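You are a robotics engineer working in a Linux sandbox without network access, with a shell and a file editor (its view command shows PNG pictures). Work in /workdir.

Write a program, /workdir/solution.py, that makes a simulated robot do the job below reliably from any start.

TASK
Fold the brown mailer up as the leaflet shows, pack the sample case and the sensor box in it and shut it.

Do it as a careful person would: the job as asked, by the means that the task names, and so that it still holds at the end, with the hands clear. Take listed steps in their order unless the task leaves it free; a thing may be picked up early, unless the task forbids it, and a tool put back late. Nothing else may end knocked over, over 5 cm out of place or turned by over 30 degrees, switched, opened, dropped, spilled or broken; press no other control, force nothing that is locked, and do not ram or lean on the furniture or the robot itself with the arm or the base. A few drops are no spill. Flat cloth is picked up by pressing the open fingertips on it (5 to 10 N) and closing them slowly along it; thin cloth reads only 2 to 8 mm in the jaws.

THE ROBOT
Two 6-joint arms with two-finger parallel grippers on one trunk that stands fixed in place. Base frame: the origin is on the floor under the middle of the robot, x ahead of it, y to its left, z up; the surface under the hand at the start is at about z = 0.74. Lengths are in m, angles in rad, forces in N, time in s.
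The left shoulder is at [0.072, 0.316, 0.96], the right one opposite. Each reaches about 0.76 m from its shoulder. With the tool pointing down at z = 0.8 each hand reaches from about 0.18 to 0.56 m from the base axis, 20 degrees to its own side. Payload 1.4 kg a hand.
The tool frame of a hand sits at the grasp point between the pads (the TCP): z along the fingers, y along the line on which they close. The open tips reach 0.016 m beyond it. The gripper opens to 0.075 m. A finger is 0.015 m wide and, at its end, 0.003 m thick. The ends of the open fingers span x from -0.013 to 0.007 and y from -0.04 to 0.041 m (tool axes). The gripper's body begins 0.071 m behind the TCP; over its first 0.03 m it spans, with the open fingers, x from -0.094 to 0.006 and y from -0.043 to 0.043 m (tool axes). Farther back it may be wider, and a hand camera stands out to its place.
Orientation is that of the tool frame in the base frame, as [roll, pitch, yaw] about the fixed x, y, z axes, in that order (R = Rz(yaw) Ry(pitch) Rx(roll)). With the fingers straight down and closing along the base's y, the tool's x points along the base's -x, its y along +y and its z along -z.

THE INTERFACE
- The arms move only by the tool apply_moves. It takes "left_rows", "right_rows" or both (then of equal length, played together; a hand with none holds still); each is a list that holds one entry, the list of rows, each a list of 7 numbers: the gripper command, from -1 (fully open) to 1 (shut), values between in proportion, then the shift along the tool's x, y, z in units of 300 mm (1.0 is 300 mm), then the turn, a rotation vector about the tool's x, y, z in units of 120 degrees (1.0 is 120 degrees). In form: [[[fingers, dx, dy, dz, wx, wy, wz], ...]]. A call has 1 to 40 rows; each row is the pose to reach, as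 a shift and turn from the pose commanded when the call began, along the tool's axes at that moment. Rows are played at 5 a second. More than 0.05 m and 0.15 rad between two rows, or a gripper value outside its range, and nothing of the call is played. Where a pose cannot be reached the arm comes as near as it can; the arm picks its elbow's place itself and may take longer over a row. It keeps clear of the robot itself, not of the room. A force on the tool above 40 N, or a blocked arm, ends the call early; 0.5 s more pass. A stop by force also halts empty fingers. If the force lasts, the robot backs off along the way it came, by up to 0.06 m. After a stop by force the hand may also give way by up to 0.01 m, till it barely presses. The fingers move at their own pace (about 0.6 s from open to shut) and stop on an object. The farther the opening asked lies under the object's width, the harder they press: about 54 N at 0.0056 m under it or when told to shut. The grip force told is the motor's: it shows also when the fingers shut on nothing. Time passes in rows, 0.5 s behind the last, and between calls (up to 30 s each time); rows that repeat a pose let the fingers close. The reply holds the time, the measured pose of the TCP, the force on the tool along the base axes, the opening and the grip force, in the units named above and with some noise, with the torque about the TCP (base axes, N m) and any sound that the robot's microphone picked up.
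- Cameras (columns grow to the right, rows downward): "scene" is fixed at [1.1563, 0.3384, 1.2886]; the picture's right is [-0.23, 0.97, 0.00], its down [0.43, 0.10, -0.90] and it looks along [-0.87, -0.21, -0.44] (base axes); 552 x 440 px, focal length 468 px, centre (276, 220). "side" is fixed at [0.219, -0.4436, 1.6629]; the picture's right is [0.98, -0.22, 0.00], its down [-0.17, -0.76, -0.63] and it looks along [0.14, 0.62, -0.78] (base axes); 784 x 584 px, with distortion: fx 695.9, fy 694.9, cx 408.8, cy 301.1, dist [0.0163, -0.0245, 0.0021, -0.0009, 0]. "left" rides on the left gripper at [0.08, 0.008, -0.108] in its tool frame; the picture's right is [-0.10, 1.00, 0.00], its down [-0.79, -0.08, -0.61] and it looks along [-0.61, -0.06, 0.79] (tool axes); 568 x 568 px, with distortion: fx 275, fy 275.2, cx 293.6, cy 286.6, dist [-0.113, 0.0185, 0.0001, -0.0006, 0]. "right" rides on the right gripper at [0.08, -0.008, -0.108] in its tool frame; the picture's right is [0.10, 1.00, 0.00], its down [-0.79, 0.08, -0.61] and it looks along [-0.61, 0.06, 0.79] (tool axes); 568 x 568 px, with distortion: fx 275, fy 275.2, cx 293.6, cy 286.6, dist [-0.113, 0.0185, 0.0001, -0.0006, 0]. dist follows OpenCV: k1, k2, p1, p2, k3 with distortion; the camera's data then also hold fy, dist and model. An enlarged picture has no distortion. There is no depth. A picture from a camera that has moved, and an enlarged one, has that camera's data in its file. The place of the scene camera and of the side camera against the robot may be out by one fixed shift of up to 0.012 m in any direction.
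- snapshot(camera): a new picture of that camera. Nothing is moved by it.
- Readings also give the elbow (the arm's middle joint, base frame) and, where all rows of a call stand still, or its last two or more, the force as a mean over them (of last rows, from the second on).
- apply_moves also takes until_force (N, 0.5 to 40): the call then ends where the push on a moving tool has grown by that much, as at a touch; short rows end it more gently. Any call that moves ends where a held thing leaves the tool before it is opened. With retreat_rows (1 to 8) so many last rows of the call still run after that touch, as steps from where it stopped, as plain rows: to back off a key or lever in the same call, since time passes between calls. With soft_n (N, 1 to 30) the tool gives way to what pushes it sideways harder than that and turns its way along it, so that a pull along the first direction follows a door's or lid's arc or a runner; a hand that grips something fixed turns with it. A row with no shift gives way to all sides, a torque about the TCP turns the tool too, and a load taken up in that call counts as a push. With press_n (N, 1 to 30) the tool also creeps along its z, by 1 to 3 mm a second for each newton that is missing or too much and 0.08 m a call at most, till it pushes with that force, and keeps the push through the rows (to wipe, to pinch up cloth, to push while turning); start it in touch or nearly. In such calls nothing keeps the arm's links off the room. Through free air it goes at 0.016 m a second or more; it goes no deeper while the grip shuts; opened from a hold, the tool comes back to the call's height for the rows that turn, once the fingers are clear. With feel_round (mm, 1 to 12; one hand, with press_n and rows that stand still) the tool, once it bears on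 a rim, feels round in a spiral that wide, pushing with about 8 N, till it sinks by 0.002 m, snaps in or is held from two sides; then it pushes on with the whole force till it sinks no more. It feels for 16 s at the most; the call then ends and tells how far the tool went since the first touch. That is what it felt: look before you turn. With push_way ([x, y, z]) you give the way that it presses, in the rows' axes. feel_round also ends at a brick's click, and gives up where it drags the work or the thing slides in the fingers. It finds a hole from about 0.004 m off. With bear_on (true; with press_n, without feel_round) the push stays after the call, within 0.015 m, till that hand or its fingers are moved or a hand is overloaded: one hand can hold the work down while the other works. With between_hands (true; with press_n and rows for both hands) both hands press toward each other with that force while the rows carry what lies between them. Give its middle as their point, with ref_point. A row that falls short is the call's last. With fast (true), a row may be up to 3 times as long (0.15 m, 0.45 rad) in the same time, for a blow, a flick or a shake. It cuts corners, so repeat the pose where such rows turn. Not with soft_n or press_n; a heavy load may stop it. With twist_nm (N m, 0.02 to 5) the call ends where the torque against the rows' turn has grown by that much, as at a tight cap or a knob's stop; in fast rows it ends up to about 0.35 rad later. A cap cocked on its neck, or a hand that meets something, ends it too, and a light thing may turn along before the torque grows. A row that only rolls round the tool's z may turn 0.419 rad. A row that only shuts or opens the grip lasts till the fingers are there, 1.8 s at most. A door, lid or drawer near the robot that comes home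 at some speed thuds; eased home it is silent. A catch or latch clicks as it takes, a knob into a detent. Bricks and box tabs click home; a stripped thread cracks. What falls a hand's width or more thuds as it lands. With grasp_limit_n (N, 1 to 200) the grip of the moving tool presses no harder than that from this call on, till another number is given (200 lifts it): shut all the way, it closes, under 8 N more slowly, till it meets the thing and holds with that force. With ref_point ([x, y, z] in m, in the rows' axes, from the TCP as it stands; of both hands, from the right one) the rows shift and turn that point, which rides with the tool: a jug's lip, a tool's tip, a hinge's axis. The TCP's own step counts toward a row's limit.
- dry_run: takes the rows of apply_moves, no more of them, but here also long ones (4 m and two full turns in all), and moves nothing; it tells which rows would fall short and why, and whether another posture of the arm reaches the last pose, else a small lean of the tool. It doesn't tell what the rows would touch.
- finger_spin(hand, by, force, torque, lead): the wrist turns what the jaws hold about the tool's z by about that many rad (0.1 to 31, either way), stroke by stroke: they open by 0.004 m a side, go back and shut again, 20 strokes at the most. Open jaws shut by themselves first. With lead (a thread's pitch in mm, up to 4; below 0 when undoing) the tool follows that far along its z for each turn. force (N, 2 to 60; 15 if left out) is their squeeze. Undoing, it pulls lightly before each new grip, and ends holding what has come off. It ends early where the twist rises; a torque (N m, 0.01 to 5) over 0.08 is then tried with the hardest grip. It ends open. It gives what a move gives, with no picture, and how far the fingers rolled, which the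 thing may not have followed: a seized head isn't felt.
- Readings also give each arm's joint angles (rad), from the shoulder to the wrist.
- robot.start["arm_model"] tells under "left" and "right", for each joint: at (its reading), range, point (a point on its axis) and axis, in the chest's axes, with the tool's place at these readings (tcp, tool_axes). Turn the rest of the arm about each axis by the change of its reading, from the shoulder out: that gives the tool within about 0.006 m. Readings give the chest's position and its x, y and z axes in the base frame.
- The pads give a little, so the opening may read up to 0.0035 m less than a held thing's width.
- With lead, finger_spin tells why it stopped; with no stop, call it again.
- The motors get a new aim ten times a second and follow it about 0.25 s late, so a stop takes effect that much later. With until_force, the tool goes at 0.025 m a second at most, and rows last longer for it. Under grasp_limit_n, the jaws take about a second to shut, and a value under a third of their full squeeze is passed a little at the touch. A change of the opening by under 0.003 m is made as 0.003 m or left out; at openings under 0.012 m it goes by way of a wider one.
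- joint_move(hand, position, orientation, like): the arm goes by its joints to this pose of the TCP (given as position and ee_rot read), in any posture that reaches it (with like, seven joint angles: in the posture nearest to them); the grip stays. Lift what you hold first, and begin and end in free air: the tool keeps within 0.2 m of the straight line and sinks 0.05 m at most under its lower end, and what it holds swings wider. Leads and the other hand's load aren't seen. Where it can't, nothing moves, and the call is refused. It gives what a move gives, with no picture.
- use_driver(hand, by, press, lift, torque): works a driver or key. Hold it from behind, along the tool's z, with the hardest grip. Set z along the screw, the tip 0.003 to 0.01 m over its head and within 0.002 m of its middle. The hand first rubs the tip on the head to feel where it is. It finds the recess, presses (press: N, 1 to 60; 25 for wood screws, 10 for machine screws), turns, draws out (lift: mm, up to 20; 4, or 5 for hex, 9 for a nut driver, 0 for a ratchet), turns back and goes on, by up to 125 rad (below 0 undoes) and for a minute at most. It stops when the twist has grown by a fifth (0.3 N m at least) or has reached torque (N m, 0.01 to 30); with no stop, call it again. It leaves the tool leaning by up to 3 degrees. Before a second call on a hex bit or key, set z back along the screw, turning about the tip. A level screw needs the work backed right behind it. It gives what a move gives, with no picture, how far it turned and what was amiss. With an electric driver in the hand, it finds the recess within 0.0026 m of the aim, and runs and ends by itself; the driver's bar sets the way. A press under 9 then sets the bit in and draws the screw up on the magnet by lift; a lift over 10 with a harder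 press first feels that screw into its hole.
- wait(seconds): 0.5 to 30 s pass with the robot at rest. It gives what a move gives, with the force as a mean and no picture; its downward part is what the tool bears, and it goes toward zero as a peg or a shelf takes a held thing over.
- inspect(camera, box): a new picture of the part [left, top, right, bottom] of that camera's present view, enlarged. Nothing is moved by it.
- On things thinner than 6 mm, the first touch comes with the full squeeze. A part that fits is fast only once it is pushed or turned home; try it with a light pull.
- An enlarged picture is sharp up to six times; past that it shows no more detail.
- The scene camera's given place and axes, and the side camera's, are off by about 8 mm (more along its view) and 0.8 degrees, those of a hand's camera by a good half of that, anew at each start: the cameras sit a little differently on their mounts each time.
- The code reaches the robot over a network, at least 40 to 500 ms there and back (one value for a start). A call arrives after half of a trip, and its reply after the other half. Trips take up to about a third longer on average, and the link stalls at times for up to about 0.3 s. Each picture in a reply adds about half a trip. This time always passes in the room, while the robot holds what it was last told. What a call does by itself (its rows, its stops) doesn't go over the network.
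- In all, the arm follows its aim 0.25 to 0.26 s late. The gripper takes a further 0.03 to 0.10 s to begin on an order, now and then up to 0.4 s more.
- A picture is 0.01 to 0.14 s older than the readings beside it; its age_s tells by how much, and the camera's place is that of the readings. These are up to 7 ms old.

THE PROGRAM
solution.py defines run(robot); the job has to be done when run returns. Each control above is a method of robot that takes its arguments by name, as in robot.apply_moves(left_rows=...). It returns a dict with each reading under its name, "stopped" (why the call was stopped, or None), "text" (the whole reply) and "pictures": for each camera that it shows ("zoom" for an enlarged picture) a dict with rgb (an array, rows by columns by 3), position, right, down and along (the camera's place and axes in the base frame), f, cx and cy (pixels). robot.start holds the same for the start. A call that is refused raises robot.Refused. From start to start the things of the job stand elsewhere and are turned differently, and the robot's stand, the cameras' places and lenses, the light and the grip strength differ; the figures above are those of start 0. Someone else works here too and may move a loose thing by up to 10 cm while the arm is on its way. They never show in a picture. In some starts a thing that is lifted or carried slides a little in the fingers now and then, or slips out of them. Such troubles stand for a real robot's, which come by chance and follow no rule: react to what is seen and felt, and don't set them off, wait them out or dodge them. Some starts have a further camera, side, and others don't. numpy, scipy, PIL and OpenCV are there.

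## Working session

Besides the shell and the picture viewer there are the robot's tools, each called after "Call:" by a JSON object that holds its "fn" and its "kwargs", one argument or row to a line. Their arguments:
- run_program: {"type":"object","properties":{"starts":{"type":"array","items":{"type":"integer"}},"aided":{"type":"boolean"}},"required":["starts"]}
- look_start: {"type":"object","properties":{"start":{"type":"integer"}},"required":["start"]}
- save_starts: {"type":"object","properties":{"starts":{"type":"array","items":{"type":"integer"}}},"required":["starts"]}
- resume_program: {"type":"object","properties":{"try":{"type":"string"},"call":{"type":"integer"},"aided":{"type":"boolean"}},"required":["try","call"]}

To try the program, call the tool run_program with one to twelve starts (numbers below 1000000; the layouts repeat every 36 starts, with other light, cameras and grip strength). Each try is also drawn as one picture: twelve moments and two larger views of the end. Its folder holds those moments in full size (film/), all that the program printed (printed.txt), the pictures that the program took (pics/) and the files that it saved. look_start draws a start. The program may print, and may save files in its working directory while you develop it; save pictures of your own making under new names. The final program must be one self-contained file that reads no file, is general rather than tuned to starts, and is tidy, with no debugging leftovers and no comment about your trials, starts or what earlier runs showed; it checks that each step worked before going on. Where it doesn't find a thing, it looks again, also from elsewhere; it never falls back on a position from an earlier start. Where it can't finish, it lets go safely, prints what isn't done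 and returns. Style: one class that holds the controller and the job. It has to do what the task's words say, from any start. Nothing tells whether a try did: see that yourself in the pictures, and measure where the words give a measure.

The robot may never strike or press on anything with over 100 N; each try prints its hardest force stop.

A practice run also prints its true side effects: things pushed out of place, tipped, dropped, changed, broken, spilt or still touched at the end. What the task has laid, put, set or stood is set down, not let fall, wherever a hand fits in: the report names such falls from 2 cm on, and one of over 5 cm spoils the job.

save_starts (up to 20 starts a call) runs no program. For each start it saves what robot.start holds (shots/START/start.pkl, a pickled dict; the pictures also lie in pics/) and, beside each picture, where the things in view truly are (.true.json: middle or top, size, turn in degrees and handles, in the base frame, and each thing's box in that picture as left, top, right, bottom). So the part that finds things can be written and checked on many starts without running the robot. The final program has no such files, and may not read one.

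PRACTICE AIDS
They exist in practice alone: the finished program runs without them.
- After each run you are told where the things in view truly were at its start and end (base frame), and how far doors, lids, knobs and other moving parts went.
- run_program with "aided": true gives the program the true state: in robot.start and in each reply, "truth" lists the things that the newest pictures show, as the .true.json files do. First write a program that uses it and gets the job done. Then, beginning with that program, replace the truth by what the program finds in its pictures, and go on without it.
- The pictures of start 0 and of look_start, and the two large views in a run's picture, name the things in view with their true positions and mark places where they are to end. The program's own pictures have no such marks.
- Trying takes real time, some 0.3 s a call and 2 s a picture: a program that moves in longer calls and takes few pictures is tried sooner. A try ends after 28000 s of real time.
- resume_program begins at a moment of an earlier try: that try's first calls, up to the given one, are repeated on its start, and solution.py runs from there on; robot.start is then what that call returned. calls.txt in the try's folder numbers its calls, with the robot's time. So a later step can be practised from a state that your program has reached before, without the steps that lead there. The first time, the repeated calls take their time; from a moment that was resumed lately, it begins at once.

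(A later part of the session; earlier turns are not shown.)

```bash
cd /workdir; cat old/st.py
```

```text
FAKE=False
NAT=[0,-1,0]
def hold(b,s,xy,x=NAT,F=20,ox=0,oy=0,z=120):
    h=HAND[s]; R=lean(x,ox,oy); xy=list(xy)
    b.go(h,[b.P(xy+[z],R,0),b.P(xy+[20],R,0)],F=[0,0,0],step=0.03); b.go(h,[b.P(xy+[4],R,0)],step=0.006,hold=0)
    b.go(h,[(None,)],F=[0,0,-F],hold=3)
def free(b,s,z=110):
    h=HAND[s]; b.go(h,[(None,)],F=[0,0,0],hold=3); b.go(h,[b.rel(h,[0,0,z])],step=0.03)
def park(b,s): b.go(HAND[s],[(np.array([0.33,-0.33*s,0.92]),b.Rb@lean(NAT))],step=0.04)
def item(b,h,p,yaw,q,yaw2):
    def W(p,yaw,z,gap):
        x=Rz(np.radians(yaw))@[1,0,0]; x=x*np.sign(x@([0.06,0.3*SIDE[h],0]-np.r_[p,0])); R=frame(-UP,x); return (np.r_[p,0.74+z/1e3]-0.016*R[:,2],R,1-2*gap/75)
    b.go(h,[W(p,yaw,100,75),W(p,yaw,30,75)],step=0.04); b.go(h,[W(p,yaw,6,75)],step=0.008); b.go(h,[W(p,yaw,6,0)],hold=6,kw=dict(grasp_limit_n=12)); b.rep(h,'grasp')
    b.go(h,[W(p,yaw,60,0),W(q,yaw2,60,0),W(q,yaw2,20,0)],step=0.02); b.go(h,[W(q,yaw2,5,0)],step=0.005); b.go(h,[W(q,yaw2,5,75)],hold=3,kw=dict(grasp_limit_n=200)); b.go(h,[W(q,yaw2,150,75)],step=0.04)
def clear(b): item(b,'right',[0.458,-0.275],-55,[0.36,-0.44],0); item(b,'left',[0.484,0.337],-36,[0.40,0.45],0)
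def drag(b,X=0.39,Y=0.0):
    R={h:lean(NAT,-8*SIDE[h],-12) for h in SIDE}; pts={'left':[-78,0],'right':[78,0]}
    b.mv(**{h:[b.P(p+[120],R[h],0),b.P(p+[20],R[h],0)] for h,p in pts.items()},step=0.03)
    b.mv(**{h:[b.P(p+[4],R[h],0)] for h,p in pts.items()},step=0.006)
    b.mv(**{h:[(None,)] for h in pts},F={h:[0,0,-3] for h in pts},hold=3); b.see()
    for i in range(3):
        D=Rz(-np.pi/2)@b.Rb.T; c=np.array([X,Y,0.74])
        b.mv(**{h:[(c+D@(b.des[h][0]-b.cb),D@b.des[h][1])] for h in pts},step=0.008); b.rep()
        if FAKE: b.cb=c; b.Rb=Rz(-np.pi/2)
    b.mv(**{h:[b.rel(h,[0,0,100])] for h in pts},F={h:[0,0,0] for h in pts}); b.see()
def arcpose(b,O,u,x,gap,side=0):
    O=np.array(O,float); u=np.array(u,float); sy=np.sign(frame(-UP,x)[:,1]@u)
    def P(a,r,t,dz=0,gap=gap):
        a,t=np.radians([a,t]); return b.P(O+r*(np.cos(a)*u+np.sin(a)*UP)+dz*UP,frame(-np.cos(t)*UP-np.sin(t)*u-side*np.array(x),x),gap,(0,sy*gap/2,16))
    return P
def pry(b,s,O,u,x,r,A=35,f=6,t=5):
    h=HAND[s]; P=arcpose(b,O,u,x,75); u=np.array(u,float)
    b.go(h,[P(0,r+12,t,100),P(0,r+12,t,15)],step=0.03); b.go(h,[P(0,r+9,t,-1),P(0,r,t,-1)],step=0.003,hold=0)
    b.go(h,[(None,)],F=-f*u-2*UP,hold=3); b.snap(h); a=np.radians(A)
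    b.go(h,[P(a,r,t) for a in np.linspace(0,A,4)[1:]],step=0.008,F=-f*(np.cos(a/2)*u+np.sin(a/2)*UP)); b.rep(h,'pried')
    b.go(h,[P(A,r+25,t)],F=[0,0,0]); b.rep(h,'rel'); return P
def sweep(b,s,P,r0,r,A):
    h=HAND[s]; b.go(h,[P(15,r0+25,25),P(0,r0+15,25,6)]+[P(a,r,25,3) for a in range(0,A+1,15)],step=0.008); b.rep(h,'swept')
    b.go(h,[P(a,r,25,3) for a in range(A,59,-15)]+[P(50,r0+15,25),P(55,r0+35,15,10)],step=0.015); b.rep(h,'rel')
def ear(b,s,t):
    P=pry(b,s,[105*s,92*t,0],[s,0,0],NAT,62); sweep(b,s,P,62,48,135)
    if FAKE: b.ang[LET[s]+('be' if t>0 else 'fe')]=65
def ears(b,s):
    park(b,s); hold(b,-s,[-45*s,20],NAT,28,ox=-20*s); ear(b,s,1); ear(b,s,-1); free(b,-s); park(b,s)
def earpose(b,s,t,l0,d=35,r=35,e=90):
    w='bw' if t>0 else 'fw'; n=LET[s]+w[0]+'e'; a0=b.ang.get(w,0)
    def P(a,gap,up=0,dz=0):
        R=lean(NAT,0,l0-t*(a-a0)); return b.P(on(n,{w:a,n:e},[s*(105+d),t*(66.5+r),1.5])-R[:,2]*up+dz*UP,R,gap)
    return P
def flappose(b,s,y=0,depth=32):
    n=LET[s]
    def P(o,k,gap,up=0):
        R0,t=place(n+'iw',{n+'ow':o,n+'wt':k,n+'iw':k}); R=frame(R0@[-s,0.3*o/110,0],NAT); return b.P(R0@[s*(242-depth+up),y,1.5]+t,R,gap)
    return P
def flap(b,s,A=112):
    h,g=HAND[s],HAND[-s]; E=earpose(b,s,-1,0,e=80); P=flappose(b,s); c=(b.cb,b.Rb); park(b,s)
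    b.go(g,[E(0,60,90),E(0,60)],step=0.025); b.go(g,[E(0,0)],hold=4); b.rep(g,'pinch')
    p=P(15,15,75); out=lambda d,z:(p[0]+b.Rb@[s*d/1e3,0,z/1e3],p[1],p[2])
    b.go(h,[out(45,60),out(45,0)],step=0.03); b.go(g,[E(0,0,0,28)],step=0.006); b.go(h,[p],step=0.008); b.snap(h); b.rep(h,'in'); b.cb,b.Rb=c
    b.go(h,[P(15,15,0)],hold=4); b.rep(h,'pinch'); b.cb,b.Rb=c
    b.go(g,[E(0,0,0,3)],step=0.006); b.go(g,[E(0,60,0,3)],hold=3); b.go(g,[E(0,60,80)],step=0.025); b.rep(h,'alone')
    hold(b,-s,[-45*s,0],NAT,20,ox=-27*s,z=110); b.see([100*s,0,30]); P=flappose(b,s)
    b.go(h,[P(45,2,0)],step=0.008); b.rep(h); b.go(h,[P(o,2,0) for o in np.linspace(45,A,6)],step=0.012); b.rep(h,'top')
    b.go(h,[P(o,2,0) for o in np.linspace(A,60,5)],step=0.015); b.go(h,[P(60,2,50)],hold=3); b.go(h,[P(60,2,50,55)],step=0.02); b.see([100*s,0,30]); free(b,-s)
    if FAKE: b.ang[LET[s]+'ow']=55
def ep(b,s,t,a0,l0,d=38,r=35):
    w='bw' if t>0 else 'fw'; n=LET[s]+w[0]+'e'
    R0,_=place(n,{w:a0,n:90}); T=R0.T@lean(NAT,0,l0)
    def P(a,e,gap=0,up=0):
        R,tt=place(n,{w:a,n:e}); return b.P(R@[s*(105+d),t*(66.5+r),1.5]+tt-(R@T)[:,2]*up,R@T,gap)
    return P,w,n
def crank(b,s,t,l0,A,e0=80,e1=90,keep=False,F=5,**k):
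    h=HAND[s]; w='bw' if t>0 else 'fw'; a0=b.ang.get(w,0); P,w,n=ep(b,s,t,a0,l0,**k); p=P(a0,e0,50,25)
    b.go(h,[over(b,h,p,0.08),over(b,h,p,0.03),p],step=0.025); b.go(h,[P(a0,e0,50)],step=0.012); b.go(h,[P(a0,e0)],hold=4); b.snap(h); b.rep(h,'pinch'); b.cb,b.Rb=c=b.cb,b.Rb
    path=[(a0+(A-a0)*k,e0+(e1-e0)*k) for k in np.linspace(0,1,9)[1:]]
    b.go(h,[P(*v) for v in path],step=0.006,F=[0,0,-F]); b.snap(h); b.rep(h,'top'); b.cb,b.Rb=c
    if FAKE: b.ang[w]=A if keep else 0.55*A-5
    if keep: return P
    a1=0.55*A-3; b.go(h,[P(a,e1) for a in np.linspace(A,a1,4)[1:]],step=0.01); b.go(h,[P(a1,e1,50)],hold=3,F=[0,0,0]); b.go(h,[P(a1,e1,50,45),over(b,h,P(a1,e1,50,45))],step=0.02); b.see(w=150)
def walls(b): park(b,-1); crank(b,1,-1,-8,42,90,90); crank(b,1,1,-1,63)
def frontup(b):
    h='right'; park(b,1); hold(b,-1,[-55,25],NAT,25,ox=-24); a0=b.ang['fw']
    P=arcpose(b,[72,-66.5,0],[0,-1,0],[1,0,0],75,0.27)
    b.go(h,[P(0,72,10,110),P(0,72,25,20),P(0,70,25,6)],step=0.025); b.go(h,[P(0,55,25,6),P(10,50,25,4)],step=0.006); b.snap(h); b.rep(h,'in')
    b.go(h,[P(a,42,25,2) for a in range(25,66,10)],step=0.006,F=[0,2,1]); b.rep(h,'swept')
    def Q(a,gap,off=0,up=0):
        R,t=place('fw',{'fw':a}); return b.P(R@[72,-66.5-40-up,1.5+off]+t,frame(R@[-0.27,1,0],[1,0,0]),gap)
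    b.go(h,[Q(65,g,g/2-1.5) for g in(60,45,30,15)]+[Q(65,0)],step=0.004,hold=3); b.rep(h,'pinch')
    b.go(h,[Q(a,0) for a in(75,85,93)],step=0.006,F=[0,0,-8]); b.rep(h,'up'); free(b,-1); b.see(w=150)
    if FAKE: b.ang.update(fw=92,lfe=88,rfe=88)
def dpose(b,roll,up=0,gap=72,tilt=30,yaw=0,dy=0,s=-1):
    R=rv([np.radians(roll),0,0])@Rz(np.radians(yaw))@lean([-s,0,0],s*tilt,0); sy=-np.sign(R[1,1])
    return b.P([s*107,-gap/2-2+dy,60+up],R,gap,(-28,sy*(gap/2+2),-11))
def reup(b):
    h='right'; p,R=b.des[h]; O=b.cb+b.Rb@[0,-0.0665,0]; D=rv(b.Rb@[-np.radians(4),0,0]); b.go(h,[(O+D@(p-O),D@R)],F=[0,0,-10],hold=3); b.cam(h); b.rep(h)
def dfirst(b):
    h='left'; b.go(h,[b.rel(h,[-60,0,30]),dpose(b,14,90),dpose(b,14,20)],step=0.025); b.fix(h,(1,1,0)); b.snap(h); b.rep(h,'over')
    b.go(h,[dpose(b,14,0)],step=0.004); b.go(h,[(None,)],F=[0,0,-12],hold=3); b.rep(h,'press')
    h='right'; b.go(h,[b.rel(h,[0,0,0],50)],F=[0,0,0],hold=3); b.go(h,[b.rel(h,[25,0,70])],step=0.02); b.see([-60,0,40],110); b.cam('left')
def dsecond(b):
    P=crank(b,1,1,11,91,75,92,keep=True,d=30,r=43); h='left'; b.cam(h)
    b.go(h,[dpose(b,0)],turn=0.04,F=[0,0,-24],hold=3); b.snap(h); b.rep(h,'both')
    h='right'; b.go(h,[P(91,92,24)],hold=4,F=[0,0,0]); b.go(h,[b.rel(h,[0,-5,50]),b.P([125,-10,150],lean(NAT,10,-20),24)],step=0.015); b.cam(h); b.cam('left'); b.rep('left',str(b.ang))
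def rollpose(b,s,y=-12,ly=0.36):
    n=LET[s]; sy=np.sign(frame(-UP,NAT)[0,1])*s
    def T(x,z,t,gap):
        t=np.radians(t); return b.P([s*x,y,z],frame([-s*np.sin(t),ly,-np.cos(t)],NAT),gap,(0,-sy*gap/2,16))
    def P(o,k,t,gap,rho=42,off=1):
        x,_,z=on(n+'iw',{n+'ow':o,n+'wt':k,n+'iw':k},[s*(180+rho),0,-off]); return T(s*x,z,t,gap)
    return T,P
def roll(b,s):
    h=HAND[s]; T,P=rollpose(b,s); o=b.ang[LET[s]+'ow']; b.check=[LET[s]+n for n in('iw','wt','ow','fe','be')]
    b.go(h,[T(215,190,20,45),T(225,90,42,45)],step=0.03); b.go(h,[P(o,7,42,45,off=8)],step=0.015)
    b.go(h,[P(65,10,32,45),P(80,14,24,45),P(91,20,18,45)],step=0.008); b.snap(h); b.rep(h,'upright')
    b.go(h,[P(91,k,15,48) for k in(28,36,45)],step=0.008,F=[-s,0,-2]); b.snap(h); b.rep(h,'level')
    b.go(h,[T(66,52,10,46),T(68,34,5,44)],step=0.006,F=[0,0,-3]); b.snap(h); b.rep(h,'down')
    b.go(h,[T(112-g,34,0,g) for g in(38,32,26,20,16)],step=0.003,F=[0,0,-1]); b.snap(h); b.rep(h,'near'); b.check=()
def latch(b,s):
    h=HAND[s]; T,P=rollpose(b,s); A=lambda:' '.join(f'{b.ang[LET[s]+n]:.1f}' for n in('ow','wt','iw'))
    def look(t): b.snap(h); b.rep(h,t); b.say(A(),b.r[h+'_finger_force'])
    b.go(h,[T(101,27,0,14)],hold=2,step=0.004); b.go(h,[T(105,27,0,9.5)],hold=6); look('9.5')
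    b.go(h,[T(105,27,0,0)],hold=5); look('0')
    b.go(h,[(None,)],hold=6,kw=dict(grasp_limit_n=5)); b.go(h,[(None,)],F=[0,0,-14],hold=6); look('push')
    b.go(h,[T(101,24,0,17)],hold=3,F=[0,0,0],kw=dict(grasp_limit_n=200)); look('test')
def unroll(b,s):
    h=HAND[s]; T,P=rollpose(b,s); b.go(h,[T(90,24,0,30)],hold=2); b.go(h,[T(90,100,0,30)]); b.cam(h)
def seat(b,s,F=22):
    h=HAND[s]; b.go(h,[dpose(b,0,60,s=s,gap=64),dpose(b,0,20,s=s,gap=64)],step=0.025); b.go(h,[dpose(b,0,6,s=s,gap=64)],step=0.005); b.go(h,[(None,)],F=[0,0,-F],hold=4); b.cam(h); b.rep(h,'seat')
def letgo(b,s):
    h=HAND[s]; b.go(h,[(None,)],F=[0,0,0],hold=3); b.go(h,[b.rel(h,[0,-10,50]),b.rel(h,[40*s,-20,100])]); b.cam(h)
def over(b,h,p,dz=0.05):
    for a in range(0,60,4):
        u=unit((p[0]-[0.06,0.3*SIDE[h],0])*[1,1,0]); q=(p[0]+[0,0,dz]-u*a/1000,rv(np.radians(a)*np.cross(u,UP))@p[1],p[2])
        if margin(ik(h,*q[:2]))>0.1: return q
def carry(b,h,X,Y=0,yaw=-90,F=8):
    for i in range(2):
        D=Rz(np.radians(yaw))@b.Rb.T; c=np.array([X,Y,0.74])
        b.go(h,[(c+D@(b.des[h][0]-b.cb),D@b.des[h][1])],step=0.008,turn=0.04,F=[0,0,-2]); b.snap(h); b.rep(h,'carried')
        if FAKE: b.cb=c; b.Rb=Rz(np.radians(yaw))
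    b.go(h,[(None,)],F=[0,0,-F],hold=2); b.rep(h)
def cinch(b):
    h='left'; b.go(h,[b.rel(h,[0,0,-1],g) for g in(48,48,44,44)],hold=2); b.cam(h); b.cam('right'); b.rep(h,str(b.ang))
def pinchpose(b,n,ang,p,beta,flip,gap=0,up=0):
    R,t=place(n,ang); c,s=np.cos(np.radians(beta)),np.sin(np.radians(beta)); z=R@[c,s,0]
    return b.P(R@[p[0],p[1],1.5]+t-up*z,frame(z,flip*R@[-s,c,0]),gap)
TRAY=dict(fw=90,bw=90,lfe=90,lbe=90,rfe=90,rbe=90,low=90,lwt=90,liw=90,row=90,rwt=90,riw=90)
def pack(b,s,p,yaw,w,front,th):
    h=HAND[s]
    def W(z,gap):
        x=Rz(np.radians(yaw))@[1,0,0]; x=x*np.sign(x@([0.06,0.3*SIDE[h],0]-np.r_[p,0])); R=frame(-UP,x); return (np.r_[p,0.74+z/1e3]-0.016*R[:,2],R,1-2*gap/75)
    b.go(h,[W(100,75),W(30,75)],step=0.04); b.go(h,[W(6,75)],step=0.008); b.go(h,[W(6,0)],hold=6,kw=dict(grasp_limit_n=12)); b.rep(h,'grasp')
    R=lean([s,0,0],0,-th); sy=np.sign(R[1,1]); D=lambda z,gap,dy=0:b.P([8*s,front+dy,z],R,gap,(0,-sy*w/2,22))
    b.check=('base',); b.go(h,[W(130,0),D(125,0,-25),D(80,0,-5),D(25,0)],step=0.02); b.fix(h,(1,1,0)); b.go(h,[D(4,0)],step=0.004,F=[0,0,-1]); b.snap(h); b.rep(h,'down')
    b.go(h,[D(4,w+7)],hold=4,F=[0,0,0],kw=dict(grasp_limit_n=200)); b.go(h,[D(50,w+7,-8),D(110,w+7,-25)],step=0.01); b.cam(h); b.check=()
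def nudge(b,s,y0,y1):
    h=HAND[s]; R=lean([s,0,0],0,-18); D=lambda y,z:b.P([8*s,y,z],R,0); b.check=('base',)
    b.go(h,[D(y0-10,90),D(y0+5,50),D(y0+12,11)],hold=2,step=0.012); b.go(h,[D(y1+7,11)],step=0.004); b.rep(h,'nudged'); b.go(h,[D(y1+12,40),D(y1-10,130)]); b.cam(h); b.check=()
def packall(b):
    letgo(b,1); letgo(b,-1); park(b,1); pack(b,-1,[0.397,0.453],1,56,-27,11); nudge(b,-1,29,2); park(b,-1); pack(b,1,[0.356,-0.441],1,45,16,20); park(b,1)
def flapcrease(b,A=80):
    h='right'; P=lambda f,gap=0,up=0:pinchpose(b,'flap',dict(TRAY,flap=f),(25,261+36),232,1,gap,up); b.check=('flap',)
    b.go(h,[P(0,50,60)],step=0.03); b.go(h,[P(0,50)],step=0.012); b.go(h,[P(0)],hold=4); b.snap(h); b.rep(h,'pinch')
    b.go(h,[P(f) for f in np.linspace(0,A,9)[1:]],step=0.008); b.see([0,30,150]); b.rep(h,'top')
    b.go(h,[P(f) for f in np.linspace(A,42,4)[1:]],step=0.01); b.go(h,[P(42,50)],hold=3); b.go(h,[P(42,50,50)]); b.see([0,30,150]); b.check=()
    if FAKE: b.ang['flap']=40
def both(b,f,**k):
    ways={HAND[s]:f(s) for s in(1,-1)}
    if b.check:
        for h,way in ways.items():
            for w in b.path0(h,way):
                bad={n:round(d) for n,d in allgaps(b,h,w,b.ang).items() if d<2 and n not in b.check}
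                if bad: b.say('TOUCH',h,b.n+1,bad); break
    b.mv(**ways,**k)
def wingcrease(b,A=105):
    P=lambda s,f,gap=0,up=0:pinchpose(b,LET[s]+'lw',dict(TRAY,rlw=f,llw=f),(s*130,131+80),270-s*70,s,gap,up); b.check=('rlw','llw')
    both(b,lambda s:[P(s,0,50,55)],step=0.03); both(b,lambda s:[P(s,0,50)],step=0.012); both(b,lambda s:[P(s,0)],hold=4); b.rep('left'); b.rep('right')
    c=b.cb,b.Rb=np.array([0.35,0,0.74]),Rz(-np.pi/2); both(b,lambda s:[P(s,0)],step=0.008,hold=2); b.see([0,30,120]); b.cb,b.Rb=c
    for s in(1,-1):
        h=HAND[s]; b.go(h,[P(s,f) for f in np.linspace(0,A,10)[1:]],step=0.008); b.see([0,30,120]); b.rep(h); b.cb,b.Rb=c; b.go(h,[P(s,f) for f in np.linspace(A,50,5)[1:]],step=0.012)
    both(b,lambda s:[P(s,52,36)],hold=3); both(b,lambda s:[P(s,52,36,45)]); b.see([0,30,120]); b.check=()
    if FAKE: b.ang.update(rlw=53,llw=53)
def cornerpose(b,s,psi,phi,out=0,u=88,w=36,gap=44,gam=50):
    R,t=place('lid',dict(bw=90,lid=phi)); p,g=np.radians([psi,gam]); d=np.array([-0.89*s,0,0.46]); U=np.array([0,1.,0])
    T=frame(R@(np.cos(g)*d-np.sin(g)*U),R@(np.cos(g)*U+np.sin(g)*d)); sy=np.sign(T[:,1]@R[:,2])
    return b.P(R@([s*(97+w*np.cos(p)+1.5),131.4+u,1.5+w*np.sin(p)]-out*d)+t,T,gap,(6,sy*(gap/2+1),16))
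def lower(b,A=62):
    b.check=('rlw','llw','lid'); c=b.cb,b.Rb
    def C(s,*a,**k): b.cb,b.Rb=c; return cornerpose(b,s,*a,**k)
    both(b,lambda s:[b.P([s*215,-20,190],lean(Rz(-s*0.9)@NAT,s*40,-10),44),C(s,50,0,40)],step=0.03); both(b,lambda s:[C(s,p,0,u=97) for p in(50,65,80,92,100)],step=0.006,F={'left':b.Rb@[2,0,0],'right':b.Rb@[-2,0,0]}); b.see([0,30,120]); b.rep('left'); b.rep('right')
    b.check=(); both(b,lambda s:[C(s,98,p,u=97-p/3) for p in(10,20,30)],step=0.006); b.see([0,30,120]); b.rep('left'); b.rep('right')
    both(b,lambda s:[C(s,94,p,u=88+(p-30)/4) for p in(40,50,A)],step=0.006); b.see([0,30,120]); b.rep('left'); b.rep('right')
    both(b,lambda s:[C(s,90,50,8,u=96),b.rel(HAND[s],[s*70,10,60])],F={h:[0,0,0] for h in SIDE}); b.see([0,30,120])
    if FAKE: b.ang.update(rlw=90,llw=90,lid=40)
def tuckpose(b,al,phi,th,off=0,r=36,x=-25):
    return b.P(on('flap',dict(bw=90,lid=phi,flap=al),[x,261.3+r,-off-1.5]),lean([1,0,0],32,-th),0)
def tuck(b):
    h='left'; R=lean(NAT,-38,0); b.check=('table',); b.go(h,[b.P([-170,100,120],R,0),b.P([-110,92,60],R,0),b.P([-55,88,15],R,0)]); b.go(h,[b.P([-55,75,3],R,0)],step=0.004); b.go(h,[(None,)],F=[0,0,-8],hold=3); b.rep(h,'stop')
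    h='right'; a0,p0=b.ang['flap'],b.ang['lid']; T=lambda *a,**k:tuckpose(b,*a,**k); b.check=('flap',)
    b.go(h,[T(a0,p0,10,50),T(a0,p0,10,12)]); b.check=()
    b.go(h,[T(a0+(114-a0)*k,p0+(54-p0)*min(1,2*k),10+25*k) for k in np.linspace(0,1,8)],step=0.006,F=[0,3,-1]); b.see([0,0,80]); b.rep(h,'bent')
    b.go(h,[T(114,p,35) for p in(60,66,71)],step=0.005); b.see([0,0,80]); b.rep(h,'in')
    R=lean([1,0,0],20,-10); b.go(h,[b.rel(h,[0,-22,8]),b.P([0,-70,135],R,0),b.P([0,-48,125],R,0)],F=[0,0,0]); b.see([0,0,80])
    b.go(h,[b.P([0,-45,105],R,0),b.P([0,-52,68],R,0)],step=0.006,F=[0,0,-4]); b.go(h,[(None,)],F=[0,0,-12],hold=4); b.rep(h,'pressed')
    free(b,1); free(b,-1); b.see([0,0,60]); b.cam('right')
def wingpose(b,s,f,l=0,gap=0,up=0,dn=37,u=84,w=47):
    return pinchpose(b,LET[s]+'lw',dict(TRAY,rlw=f,llw=f,lid=l),(s*(97+w),131.4+u),270-s*(90-dn-max(0,l-31)),s,gap,up)
def wings(b,X=0.41,A=94,L=35):
    P=lambda *a:wingpose(b,*a); b.check=('rlw','llw')
    both(b,lambda s:[P(s,0,0,50,45)],step=0.03); both(b,lambda s:[P(s,0,0,50)],step=0.012); both(b,lambda s:[P(s,0)],hold=4); b.check=()
    c=b.cb,b.Rb=np.array([X,0,0.74]),Rz(-np.pi/2); both(b,lambda s:[P(s,f) for f in np.linspace(0,A,10)],step=0.008); b.see([0,30,120]); b.cb,b.Rb=c
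    both(b,lambda s:[P(s,A,l) for l in np.linspace(0,L,6)[1:]],step=0.006,F={h:[0,0,-2] for h in SIDE}); b.see([0,30,120]); b.rep('left'); b.rep('right'); b.cb,b.Rb=c
    h='right'; b.go(h,[P(1,A-3,L,14)],hold=4,F=[0,0,0],kw=dict(grasp_limit_n=200)); b.go(h,[P(1,A-5,L-3,14,36)]); b.see([0,30,120])
    if FAKE: b.ang.update(lid=36,rlw=88,llw=95)
def takeover(b,L=62):
    h='right'; p0,a0=b.ang['lid'],b.ang['flap']; c=b.cb,b.Rb; T=lambda ph,off=0:tuckpose(b,a0+3,ph,5,off,r=17,x=-10); b.check=('flap',)
    b.go(h,[b.rel(h,[50,0,70],0),T(p0,45),T(p0,10)]); b.check=(); b.go(h,[T(p0+1)],step=0.004,F=[0,0,-4],hold=2); b.see([0,30,120]); b.rep(h,f'on {onflap(b).round()}'); b.cb,b.Rb=c
    b.go('left',[wingpose(b,-1,92,p0,16)],hold=4,F=[0,0,0],kw=dict(grasp_limit_n=200)); b.go('left',[wingpose(b,-1,90,p0-3,16,36)]); b.go('left',[b.rel('left',[-70,0,15])]); b.see([0,30,120]); b.cb,b.Rb=c
    b.go(h,[T(p) for p in np.linspace(p0,L,6)[1:]],step=0.006,F=[0,0,-2]); b.see([0,30,120]); b.rep(h,f'on {onflap(b).round()}')
    b.go(h,[b.rel(h,[0,0,60])],F=[0,0,0]); b.cam(h)
    if FAKE: b.ang['lid']=36
def onflap(b,h='right'):
    p,R=b.true(h); Rf,t=place('flap',dict(bw=90,lid=b.ang['lid'],flap=b.ang['flap'])); return Rf.T@(b.Rb.T@(p+0.016*R[:,2]-b.cb)*1e3-t)-[0,261.3,0]
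def bend(b,r=40,x=-56):
    h='left'; R=lean(NAT,-40,0); b.go(h,[b.P([-200,50,110],R,0),b.P([-140,105,60],R,0),b.P([-48,92,15],R,0)]); b.go(h,[b.P([-48,74,3],R,0)],step=0.004); b.go(h,[(None,)],F=[0,0,-14],hold=3)
    h='right'; a0,p0=b.ang['flap'],b.ang['lid']; T=lambda al,ph,th,off=0:tuckpose(b,al,ph,th,off,r,x)
    b.go(h,[T(a0,p0,15,40),T(a0,p0,15,6)],step=0.012)
    for al,ph,th,f in[(a0+22,p0+4,18,1.5),(95,p0+7,24,2.5),(120,p0+4,26,3)]:
        t=np.radians(ph+al-90); b.go(h,[T(al,ph,th)],step=0.004,F=[0,f*np.sin(t),-f*np.cos(t)],hold=2); b.cam(h); b.rep(h,f'{al} {ph} on {onflap(b).round()}')
    b.go(h,[T(95,p0+6,24),T(70,p0+4,20),T(66,p0,20,20)],F=[0,0,0],step=0.008)
    h='left'; b.go(h,[(None,)],F=[0,0,0],hold=2); b.go(h,[b.P([-60,95,25],R,0),b.P([-140,105,70],R,0)]); b.cam('right')
    if FAKE: b.ang['flap']=66
def tuck(b,x=-5,u=65):
    a0,p0=b.ang['flap'],b.ang['lid']; c=b.cb,b.Rb; Rl=lean([-0.5,-0.87,0],-30,0); Lp=lambda ph,off=0,u=u:b.P(on('lid',dict(bw=90,lid=ph),[x-10,131.4+u,-off-3]),Rl,0); T=lambda al,ph,th,r=42,off=0:tuckpose(b,al,ph,th,off,r,x)
    b.go('right',[T(a0,p0,20,off=20),T(a0,p0,20,off=4)],step=0.012); b.go('left',[b.P([-110,95,150],Rl,0),Lp(p0,35),Lp(p0,4)]); b.cam('right'); b.rep('left'); b.rep('right',f'on {onflap(b).round()}')
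    for al,ph,th,r,f,g in[(92,p0+6,24,40,1.5,1),(116,p0+12,30,40,3,3),(120,58,30,40,3.5,4),(118,66,30,36,3.5,4),(113,73,30,27,3.5,4)]:
        t=np.radians(ph+al-90); p=np.radians(ph); b.cb,b.Rb=c
        b.mv(left=[Lp(ph)],right=[T(al,ph,th,r)],step=0.004,hold=2,F=dict(right=b.Rb@[0,f*np.sin(t),-f*np.cos(t)],left=b.Rb@[0,-g*np.cos(p),-g*np.sin(p)]))
        b.cam('right'); b.rep('right',f'{al} {ph} on {onflap(b).round()} left {b.err("left").round()} {b.force("left").round(1)}')
    b.go('right',[b.rel('right',[0,-30,0]),b.rel('right',[60,-40,50])],F=[0,0,0],step=0.012); b.see([0,0,80])
    b.go('left',[Lp(82),Lp(90)],step=0.004,F=[0,0,-12],hold=3); b.see([0,0,80]); b.rep('left','pressed'); free(b,-1); b.see([0,0,60]); b.cam('right'); b.scene([0,0,40],80)
def flapcrease(b,A=84,T=20,beta=240,x=45,back=0):
    h='right'; a0=b.ang.get('flap',0); c=b.cb,b.Rb
    def P(f,gap=0,up=0,dy=0):
        b.cb,b.Rb=c; p=pinchpose(b,'flap',dict(TRAY,flap=f),(x,261+38),beta,1,gap,up); return (p[0]+b.Rb@[0,dy/1e3,0],)+p[1:]
    b.check=('flap',); b.go(h,[P(a0,50,50)],step=0.03); b.go(h,[P(a0,50)],step=0.012); b.go(h,[P(a0)],hold=4); b.check=()
    b.go(h,[P(f,dy=back*(f-a0)/(A-a0)) for f in np.linspace(a0,A,9)[1:]],step=0.008,F=[0,0,-4]); b.see([0,30,150]); b.rep(h,'top')
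    if T: b.n+=1; b.robot.wait(seconds=T); b.see([0,30,150])
    b.go(h,[P(f) for f in np.linspace(A,48,4)[1:]],step=0.01,F=[0,0,0]); b.go(h,[P(48,50)],hold=3); b.go(h,[P(48,50,50)]); b.see([0,30,150]); b.n+=1; b.robot.wait(seconds=10); b.see([0,30,150])
    if FAKE: b.ang['flap']=40
```

```bash
cd /workdir; cat dev/harness.py dev/fake.py dev/mk.sh dev/log.sh dev/vis.py dev/ed.py; ls old
```

```text
# ================= development harness (not part of the final program)
import pickle,os,time,traceback,json
np.set_printoptions(precision=1,suppress=True,linewidth=200)
def hinge_name(n):
    n=n.replace('brown mailer ',''); s=1 if n.startswith('right') else -1
    for k,v in (('tuck flap','flap'),('wing',('wing',s)),('lid','lid'),('front ear',('front ear',s)),('back ear',('back ear',s)),('outer',('outer',s)),('top',('ridge',s)),('inner',('inner',s)),('front wall','front'),('back wall','back')):
        if k in n: return v
def short(n): return n[:5] if isinstance(n,str) else 'rl'[n[1]<0]+''.join(w[0] for w in n[0].split())
def truth_scene(things,scene=None):
    sc=np.full(SCENE_SIZE,np.nan) if scene is None else scene.copy()
    for t in things:
        c=np.array(t.get('centre',[0,0,0]))*1e3
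        if t['name']=='brown mailer': sc[:3]=c[0],c[1],t['yaw']
        elif t['name'] in ITEMS: sc[SLOT[t['name']]]=c[0],c[1],t['yaw'],t['foot_top_z'][0]*1e3-TABLE
        elif 'now' in t: sc[SLOT[hinge_name(t['name'])]]=t['now']
    return sc
class Spy:
    def __init__(s,robot,dev): s.robot=robot; s.dev=dev; s.start=robot.start
    def __getattr__(s,name):
        def call(**k):
            d=s.dev; d.n+=1; r=getattr(s.robot,name)(**k)
            for l in r['text'].split('\n'):
                if l.startswith(('stopped','heard','left hand','right hand')): d.note('   >',l[:200])
            d.truth=r.get('truth',[])
            return r
        return call
class Dev(Packer):
    def __init__(s,robot):
        s.log=open('log.txt','a'); s.n=0; s.told={}; s.bias=None; s.tell=True
        s.robot=Spy(robot,s)
        if not FROM: Packer.__init__(s,s.robot)
    def note(s,*a): print(s.n,*[round(float(x),2) if isinstance(x,(float,np.floating)) else x for x in a],file=s.log,flush=True)
    def save(s,name):
        d={k:v for k,v in s.__dict__.items() if k not in('robot','log','views')}; d['reply']={k:v for k,v in s.reply.items() if k!='pictures'}
        pickle.dump(d,open(f'{name}.pkl','wb')); s.note('CHECKPOINT',name,'t',s.reply['clock'],'real %.0f'%(time.time()-T0),'cpu %.0f'%time.process_time())
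    def shoot(s,h):
        p=Packer.shoot(s,h); p['dev']=d=dict(h=h,n=s.n,reply=dict({k:v for k,v in s.reply.items() if k!='pictures'},truth=s.truth),pic={k:v for k,v in p.items() if k not in('light','tint','card','clear','rgb','white','red','blue','green','hand','stance')},jpg=cv2.imencode('.png',p['rgb'])[1],**{k:pickle.loads(pickle.dumps(getattr(s,k))) for k in('state','cov','sent','push','grey','joints','gap','heading','mount')})
        os.makedirs('looks',exist_ok=True); pickle.dump(d,open(f'looks/{s.n:04d}.pkl','wb')); return p
    def look(s,h,*g,picture=None,**k):
        picture=picture or s.shoot(h); c0=s.camera(picture); b0=s.box; d=picture['dev']; d.update(state=s.state.copy(),cov=s.cov.copy(),guesses=g,kw=k); s.shot=d['reply']
        seen=Packer.look(s,h,*g,picture=picture,**k); d.update(after=s.state.copy()); pickle.dump(d,open(f'looks/{d["n"]:04d}.pkl','wb'))
        tr=truth_scene(s.shot.get('truth',[])); sc=s.scene; txt=[]
        tip=lambda c,b:carried(np.linalg.inv(b)@c@np.linalg.inv(s.mount[h]),TIP)
        txt.append(f'd{tip(s.camera(picture),s.box)-tip(c0,b0)} box{sc[:3]}')
        if np.isfinite(tr[0]):
            e=sc[:3]-tr[:3]; e[2]=wrapped(e[2]); txt.append(f'e{e}')
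        for n in HINGES:
            i=SLOT[n]; bad=abs(sc[i]-tr[i])>3
            if bad or abs(sc[i]-s.told.get(n,0))>2.5: txt.append(f'{short(n)}={sc[i]:.0f}'+(f'!{tr[i]:.0f}' if bad else '')+(f'({seen[n]:.1f})' if seen[n] is not None else '(-)')); s.told[n]=sc[i]
        for n in ITEMS:
            i=SLOT[n]
            if sc[i][0]>0 and seen[n] is not None and (np.linalg.norm(sc[i]-s.told.get(n,0))>1.5):
                e=(sc[i]-tr[i])[:3]; e[2]=wrapped(e[2],180); txt.append(f'{short(n)}{sc[i][:3]}({seen[n]:.1f})'+(f'e{e}' if np.isfinite(e[0]) else '')); s.told[n]=sc[i].copy()
        s.note('look',NAME[h][0],'%.2f'%seen['mailer'],*txt); return seen
    def play(s,rows,options):
        n=len(rows[min(rows)]); worst={}
        for k in range(n):
            A={h:balls(h,inverse(h,rows[h][k][0] if h in rows else s.sent[h]),rows[h][k][1] if h in rows else s.gap[h]) for h in SIDES}
            worst['arms']=min(worst.get('arms',99),from_arm(A[1],A[-1])+4)
            for h in rows: worst['body']=min(worst.get('body',99),from_body(h,A[h])); worst['limit']=min(worst.get('limit',99),1000*leeway(inverse(h,rows[h][k][0]))+1)
        bad={k:round(v) for k,v in worst.items() if v<10}
        if bad: s.note('TIGHT',[NAME[h] for h in rows],bad)
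        Packer.play(s,rows,options)
    def route(s,h,goal,gap):
        r=Packer.route(s,h,goal,gap)
        if r[1]>5: s.note('ROUTE lacks',NAME[h],r[1])
        return r
    def find_fingertips(s,h,p):
        k=Packer.find_fingertips(s,h,p); s.note('tips',k,s.state[FLAWS[h]][28:31]); return k
    def rep(s,h,tag=''):
        e=s.box[:3,:3].T@(carried(s.tool(h),TIP)-carried(s.aim(h),TIP)); tr=truth_scene(s.truth)
        s.note(tag,NAME[h][0],'err',e,'gap %.1f'%s.read_gap(h),*([f'true box{tr[:3]}'] if np.isfinite(tr[0]) else []),*[f'{short(n)}:{tr[SLOT[n]]:.0f}' for n in HINGES if abs(tr[SLOT[n]]-s.told.get(n,0))>3])
T0=time.time()
def run(robot):
    cv2.setNumThreads(1)
    b=Dev(robot)
    if FROM: b.__dict__.update(pickle.load(open('/workdir/runs/'+FROM+'.pkl','rb')))
    try:
        for st in STAGES:
            b.note('==',st); eval('b.'+st); b.save(''.join(c for c in st if c.isalnum() or c in '-_'))
    except Exception:
        b.note(traceback.format_exc()[-900:]); print(traceback.format_exc()[-300:])
# offline robot: exact kinematics, pictures drawn from the model, no physics (the scene follows what the program expects)
import sys,os,pickle
src=open('/workdir/solution.py').read(); exec(compile(src,'solution.py','exec'))
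from scipy.spatial.transform import Rotation as Rot
LAY=pickle.load(open('/workdir/tmp/layouts.pkl','rb'))
class Fake:
    def __init__(s,n):
        s.start=pickle.load(open(f'/workdir/shots/{n}/start.pkl','rb')); s.r=dict(s.start,text='',stopped=None); s.scene=truth_scene(LAY[n].values(),np.zeros(SCENE_SIZE))
    def apply_moves(s,**k):
        for h in SIDES:
            if NAME[h]+'_rows' in k:
                W=np.array(k[NAME[h]+'_rows'][0]); assert len(W)<=40 and abs(W[:,0]).max()<=1; s.r['clock']+=0.2*len(W)/sum('rows' in a for a in k)
                w=W[-1]; T=stepped(B.sent[h],np.r_[w[1:4]*300,w[4:]*np.radians(120)]); q=B.joints[h]; T=forward(h,q)[0]
                s.r[NAME[h]+'_position']=list((T[:3,3]+TABLE*Z)/1e3); s.r[NAME[h]+'_ee_rot']=list(Rot.from_matrix(T[:3,:3]).as_euler('xyz')); s.r[NAME[h]+'_joint angles']=list(np.insert(q,2,0)); s.r[NAME[h]+'_finger_gap']=0.0375*(1-w[0])
                if w[0]==1: s.r[NAME[h]+'_finger_gap']=0.0022
        s.r['clock']+=0.7; return dict(s.r)
    def joint_move(s,**k): return dict(s.r)
    def wait(s,**k): return dict(s.r)
    def snapshot(s,camera): return {'pictures':{camera:s.start['pictures'][camera]},'text':''}
class FDev(Dev):
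    def __init__(s,robot):
        global B; B=s; Dev.__init__(s,robot)
    def shoot(s,h): return Packer.shoot(s,h)
    def look(s,h,*g,**k):
        for n,v in (g[0] if g else {}).items(): s.believe(n,v,1)
        s.n+=1
        return {n:1.0 for n in BODIES+['mailer']}
    def find_fingertips(s,h,p): return 1
    def holds(s,h,i): return True
    def rep(s,*a): pass
    def save(s,name): Dev.save(s,name)
def hunt(views,marked,middle,spread,table=None):
    for n in ITEMS:
        if marked[0][1]==marks(n,B.scene)[0][1]: return R0.scene[SLOT[n]][:3],1
    return (R0.scene[:3] if spread[2]==180 else np.array(middle) if spread[2]==60 else 2*np.array(middle)-B.value('mailer')),1
def table_map(views,p):
    c=TABLE_CELLS; m=(c[...,0]>DEPTH-540)&(c[...,0]<DEPTH)&(c[...,1]>-470)&(c[...,1]<640); return 8*cv2.distanceTransform(m.astype('u1'),cv2.DIST_L2,5)
Dev0=Dev; Dev=Dev
os.makedirs('/workdir/tmp/fake',exist_ok=True); os.chdir('/workdir/tmp/fake')
for a in sys.argv[1:] or ['14']:
    n,_,d=a.partition(':'); n=int(n); R0=Fake(n); DEPTH=int(d or np.clip(carried(planar(*R0.scene[:3]),PIVOT)[0]+372,660,850)); open('log.txt','w').close()
    b=FDev(R0)
    if FROM: b.__dict__.update(pickle.load(open('/workdir/runs/'+FROM+'.pkl','rb'))); R0.r=dict(b.reply,text='',stopped=None)
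    try:
        for st in STAGES: b.note('==',st); eval('b.'+st)
    except Exception: b.note(traceback.format_exc()[-700:])
    out=[l for l in open('log.txt') if not l.split(' ',2)[1:2] in(['=='],['blank'],['sample'],['sensor'],['expected'])]
    print('--',a,'depth',DEPTH,'clock %.0f'%R0.r['clock'],'calls',b.n); print(''.join(out)[:int(os.environ.get('N',1500))])
# usage: sh dev/mk.sh "run/checkpoint" "stage()" ...
F=$1; shift
(echo "import os; os.environ['OMP_NUM_THREADS']=os.environ['OPENBLAS_NUM_THREADS']='1'"; cat src/[a-y]_*.py src/z_end.py dev/harness.py dev/exp.py) > solution.py
python3 - "$F" "$@" >> solution.py <<'Q'
import sys; print('FROM=%r; STAGES=%r'%(sys.argv[1],sys.argv[2:]))
Q
python3 -m py_compile solution.py
[ -n "$F" ] && python3 -c "import pickle;print('resume at call',pickle.load(open('/workdir/runs/$F.pkl','rb'))['n'])"
true
# usage: sh dev/log.sh [n runs] [grep -v pattern]
for d in $(ls -dt runs/* | head -${1:-1} | sort); do echo $d; grep -Ev "${2:-^$}" $d/log.txt | sed -E 's/\[ +/[/g; s/ +\]/]/g; s/  +/ /g; s/\. / /g; s/\.\]/]/g; s/ look / /' | cut -c1-${W:-170}; done
import json,glob,pickle,time,sys,os
os.environ.setdefault('OMP_NUM_THREADS','1')
from PIL import Image
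np.set_printoptions(precision=2,suppress=True,linewidth=200)
def loadpic(path):
    c=json.load(open(path[:-4]+'.json')); c['rgb']=np.array(Image.open(path).convert('RGB')); return c
def campose(c): return pose(np.array([c['right'],c['down'],c['along']]).T,np.array(c['position'])*1e3-[0,0,TABLE])
def overlay(pic,cam,scene,k=1,col=None):
    im=pic['rgb'].copy(); im[pic['clear']<0.5]=im[pic['clear']<0.5]//2+np.array([0,0,60],'u1'); im=cv2.resize(im,None,fx=k,fy=k,interpolation=cv2.INTER_CUBIC)
    e,uv,n,w,bare=visible(pic,cam,scene)
    for p,b in zip(uv,bare): cv2.circle(im,tuple(np.rint(((p+.5)*k-.5)*16).astype(int)),int(14*max(1,k*0.7)),(0,255,0) if b else (0,80,255),-1,cv2.LINE_AA,4)
    return im
def sheet(ims,cols,w=None,out='tmp/a.png'):
    if w: ims=[cv2.resize(i,(w,w*i.shape[0]//i.shape[1]),interpolation=cv2.INTER_AREA) for i in ims]
    ims=list(ims)+[ims[0]*0]*(-len(ims)%cols); Image.fromarray(np.vstack([np.hstack(ims[i:i+cols]) for i in range(0,len(ims),cols)])).save(out)
def hinge_name(n):
    n=n.replace('brown mailer ',''); s=1 if n.startswith('right') else -1
    for k,v in (('tuck flap','flap'),('wing',('wing',s)),('lid','lid'),('front ear',('front ear',s)),('back ear',('back ear',s)),('outer',('outer',s)),('top',('ridge',s)),('inner',('inner',s)),('front wall','front'),('back wall','back')):
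        if k in n: return v
def truth_scene(things,scene=None):
    sc=np.full(SCENE_SIZE,np.nan) if scene is None else scene.copy()
    for t in things:
        c=np.array(t.get('centre',[0,0,0]))*1e3
        if t['name']=='brown mailer': sc[:3]=c[0],c[1],t['yaw']
        elif t['name'] in ITEMS: sc[SLOT[t['name']]]=c[0],c[1],t['yaw'],t['foot_top_z'][0]*1e3-TABLE
        elif 'now' in t: sc[SLOT[hinge_name(t['name'])]]=t['now']
    return sc
def restore(path):
    """a Packer as it was at a stored look"""
    d=pickle.load(open(path,'rb')); b=Packer.__new__(Packer)
    for k in('state','cov','sent','push','grey','joints','gap','heading','mount'): setattr(b,k,d[k])
    b.reply=d['reply']; h=d['h']; rgb=cv2.imdecode(d['jpg'],1)
    class R:
        def snapshot(camera): return {'pictures':{camera:dict(d['pic'],rgb=rgb)}}
    b.robot=R; b.d=d; return b,h,b.shoot(h)
def sub(p,*pairs):
    t=open(p).read()
    for a,b in zip(pairs[::2],pairs[1::2]):
        assert t.count(a)==1,(p,a,t.count(a)); t=t.replace(a,b)
    open(p,'w').write(t)
def cut(p,a,b,new):
    t=open(p).read(); i=t.index(a); j=t.index(b,i) if b else len(t); open(p,'w').write(t[:i]+new+t[j:])
A,B,C,D,E,F,G=('/workdir/src/'+n+'.py' for n in('a_base','b_see','c_ctl','d_job','e_fold','f_pack','g_shut'))
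col0.py
e1.py
e2.py
e3.py
e4.py
e5.py
fake.py
flat0.py
kin0.py
lib0.py
lib1.py
lib2.py
st.py
st_old.py
util.py
```

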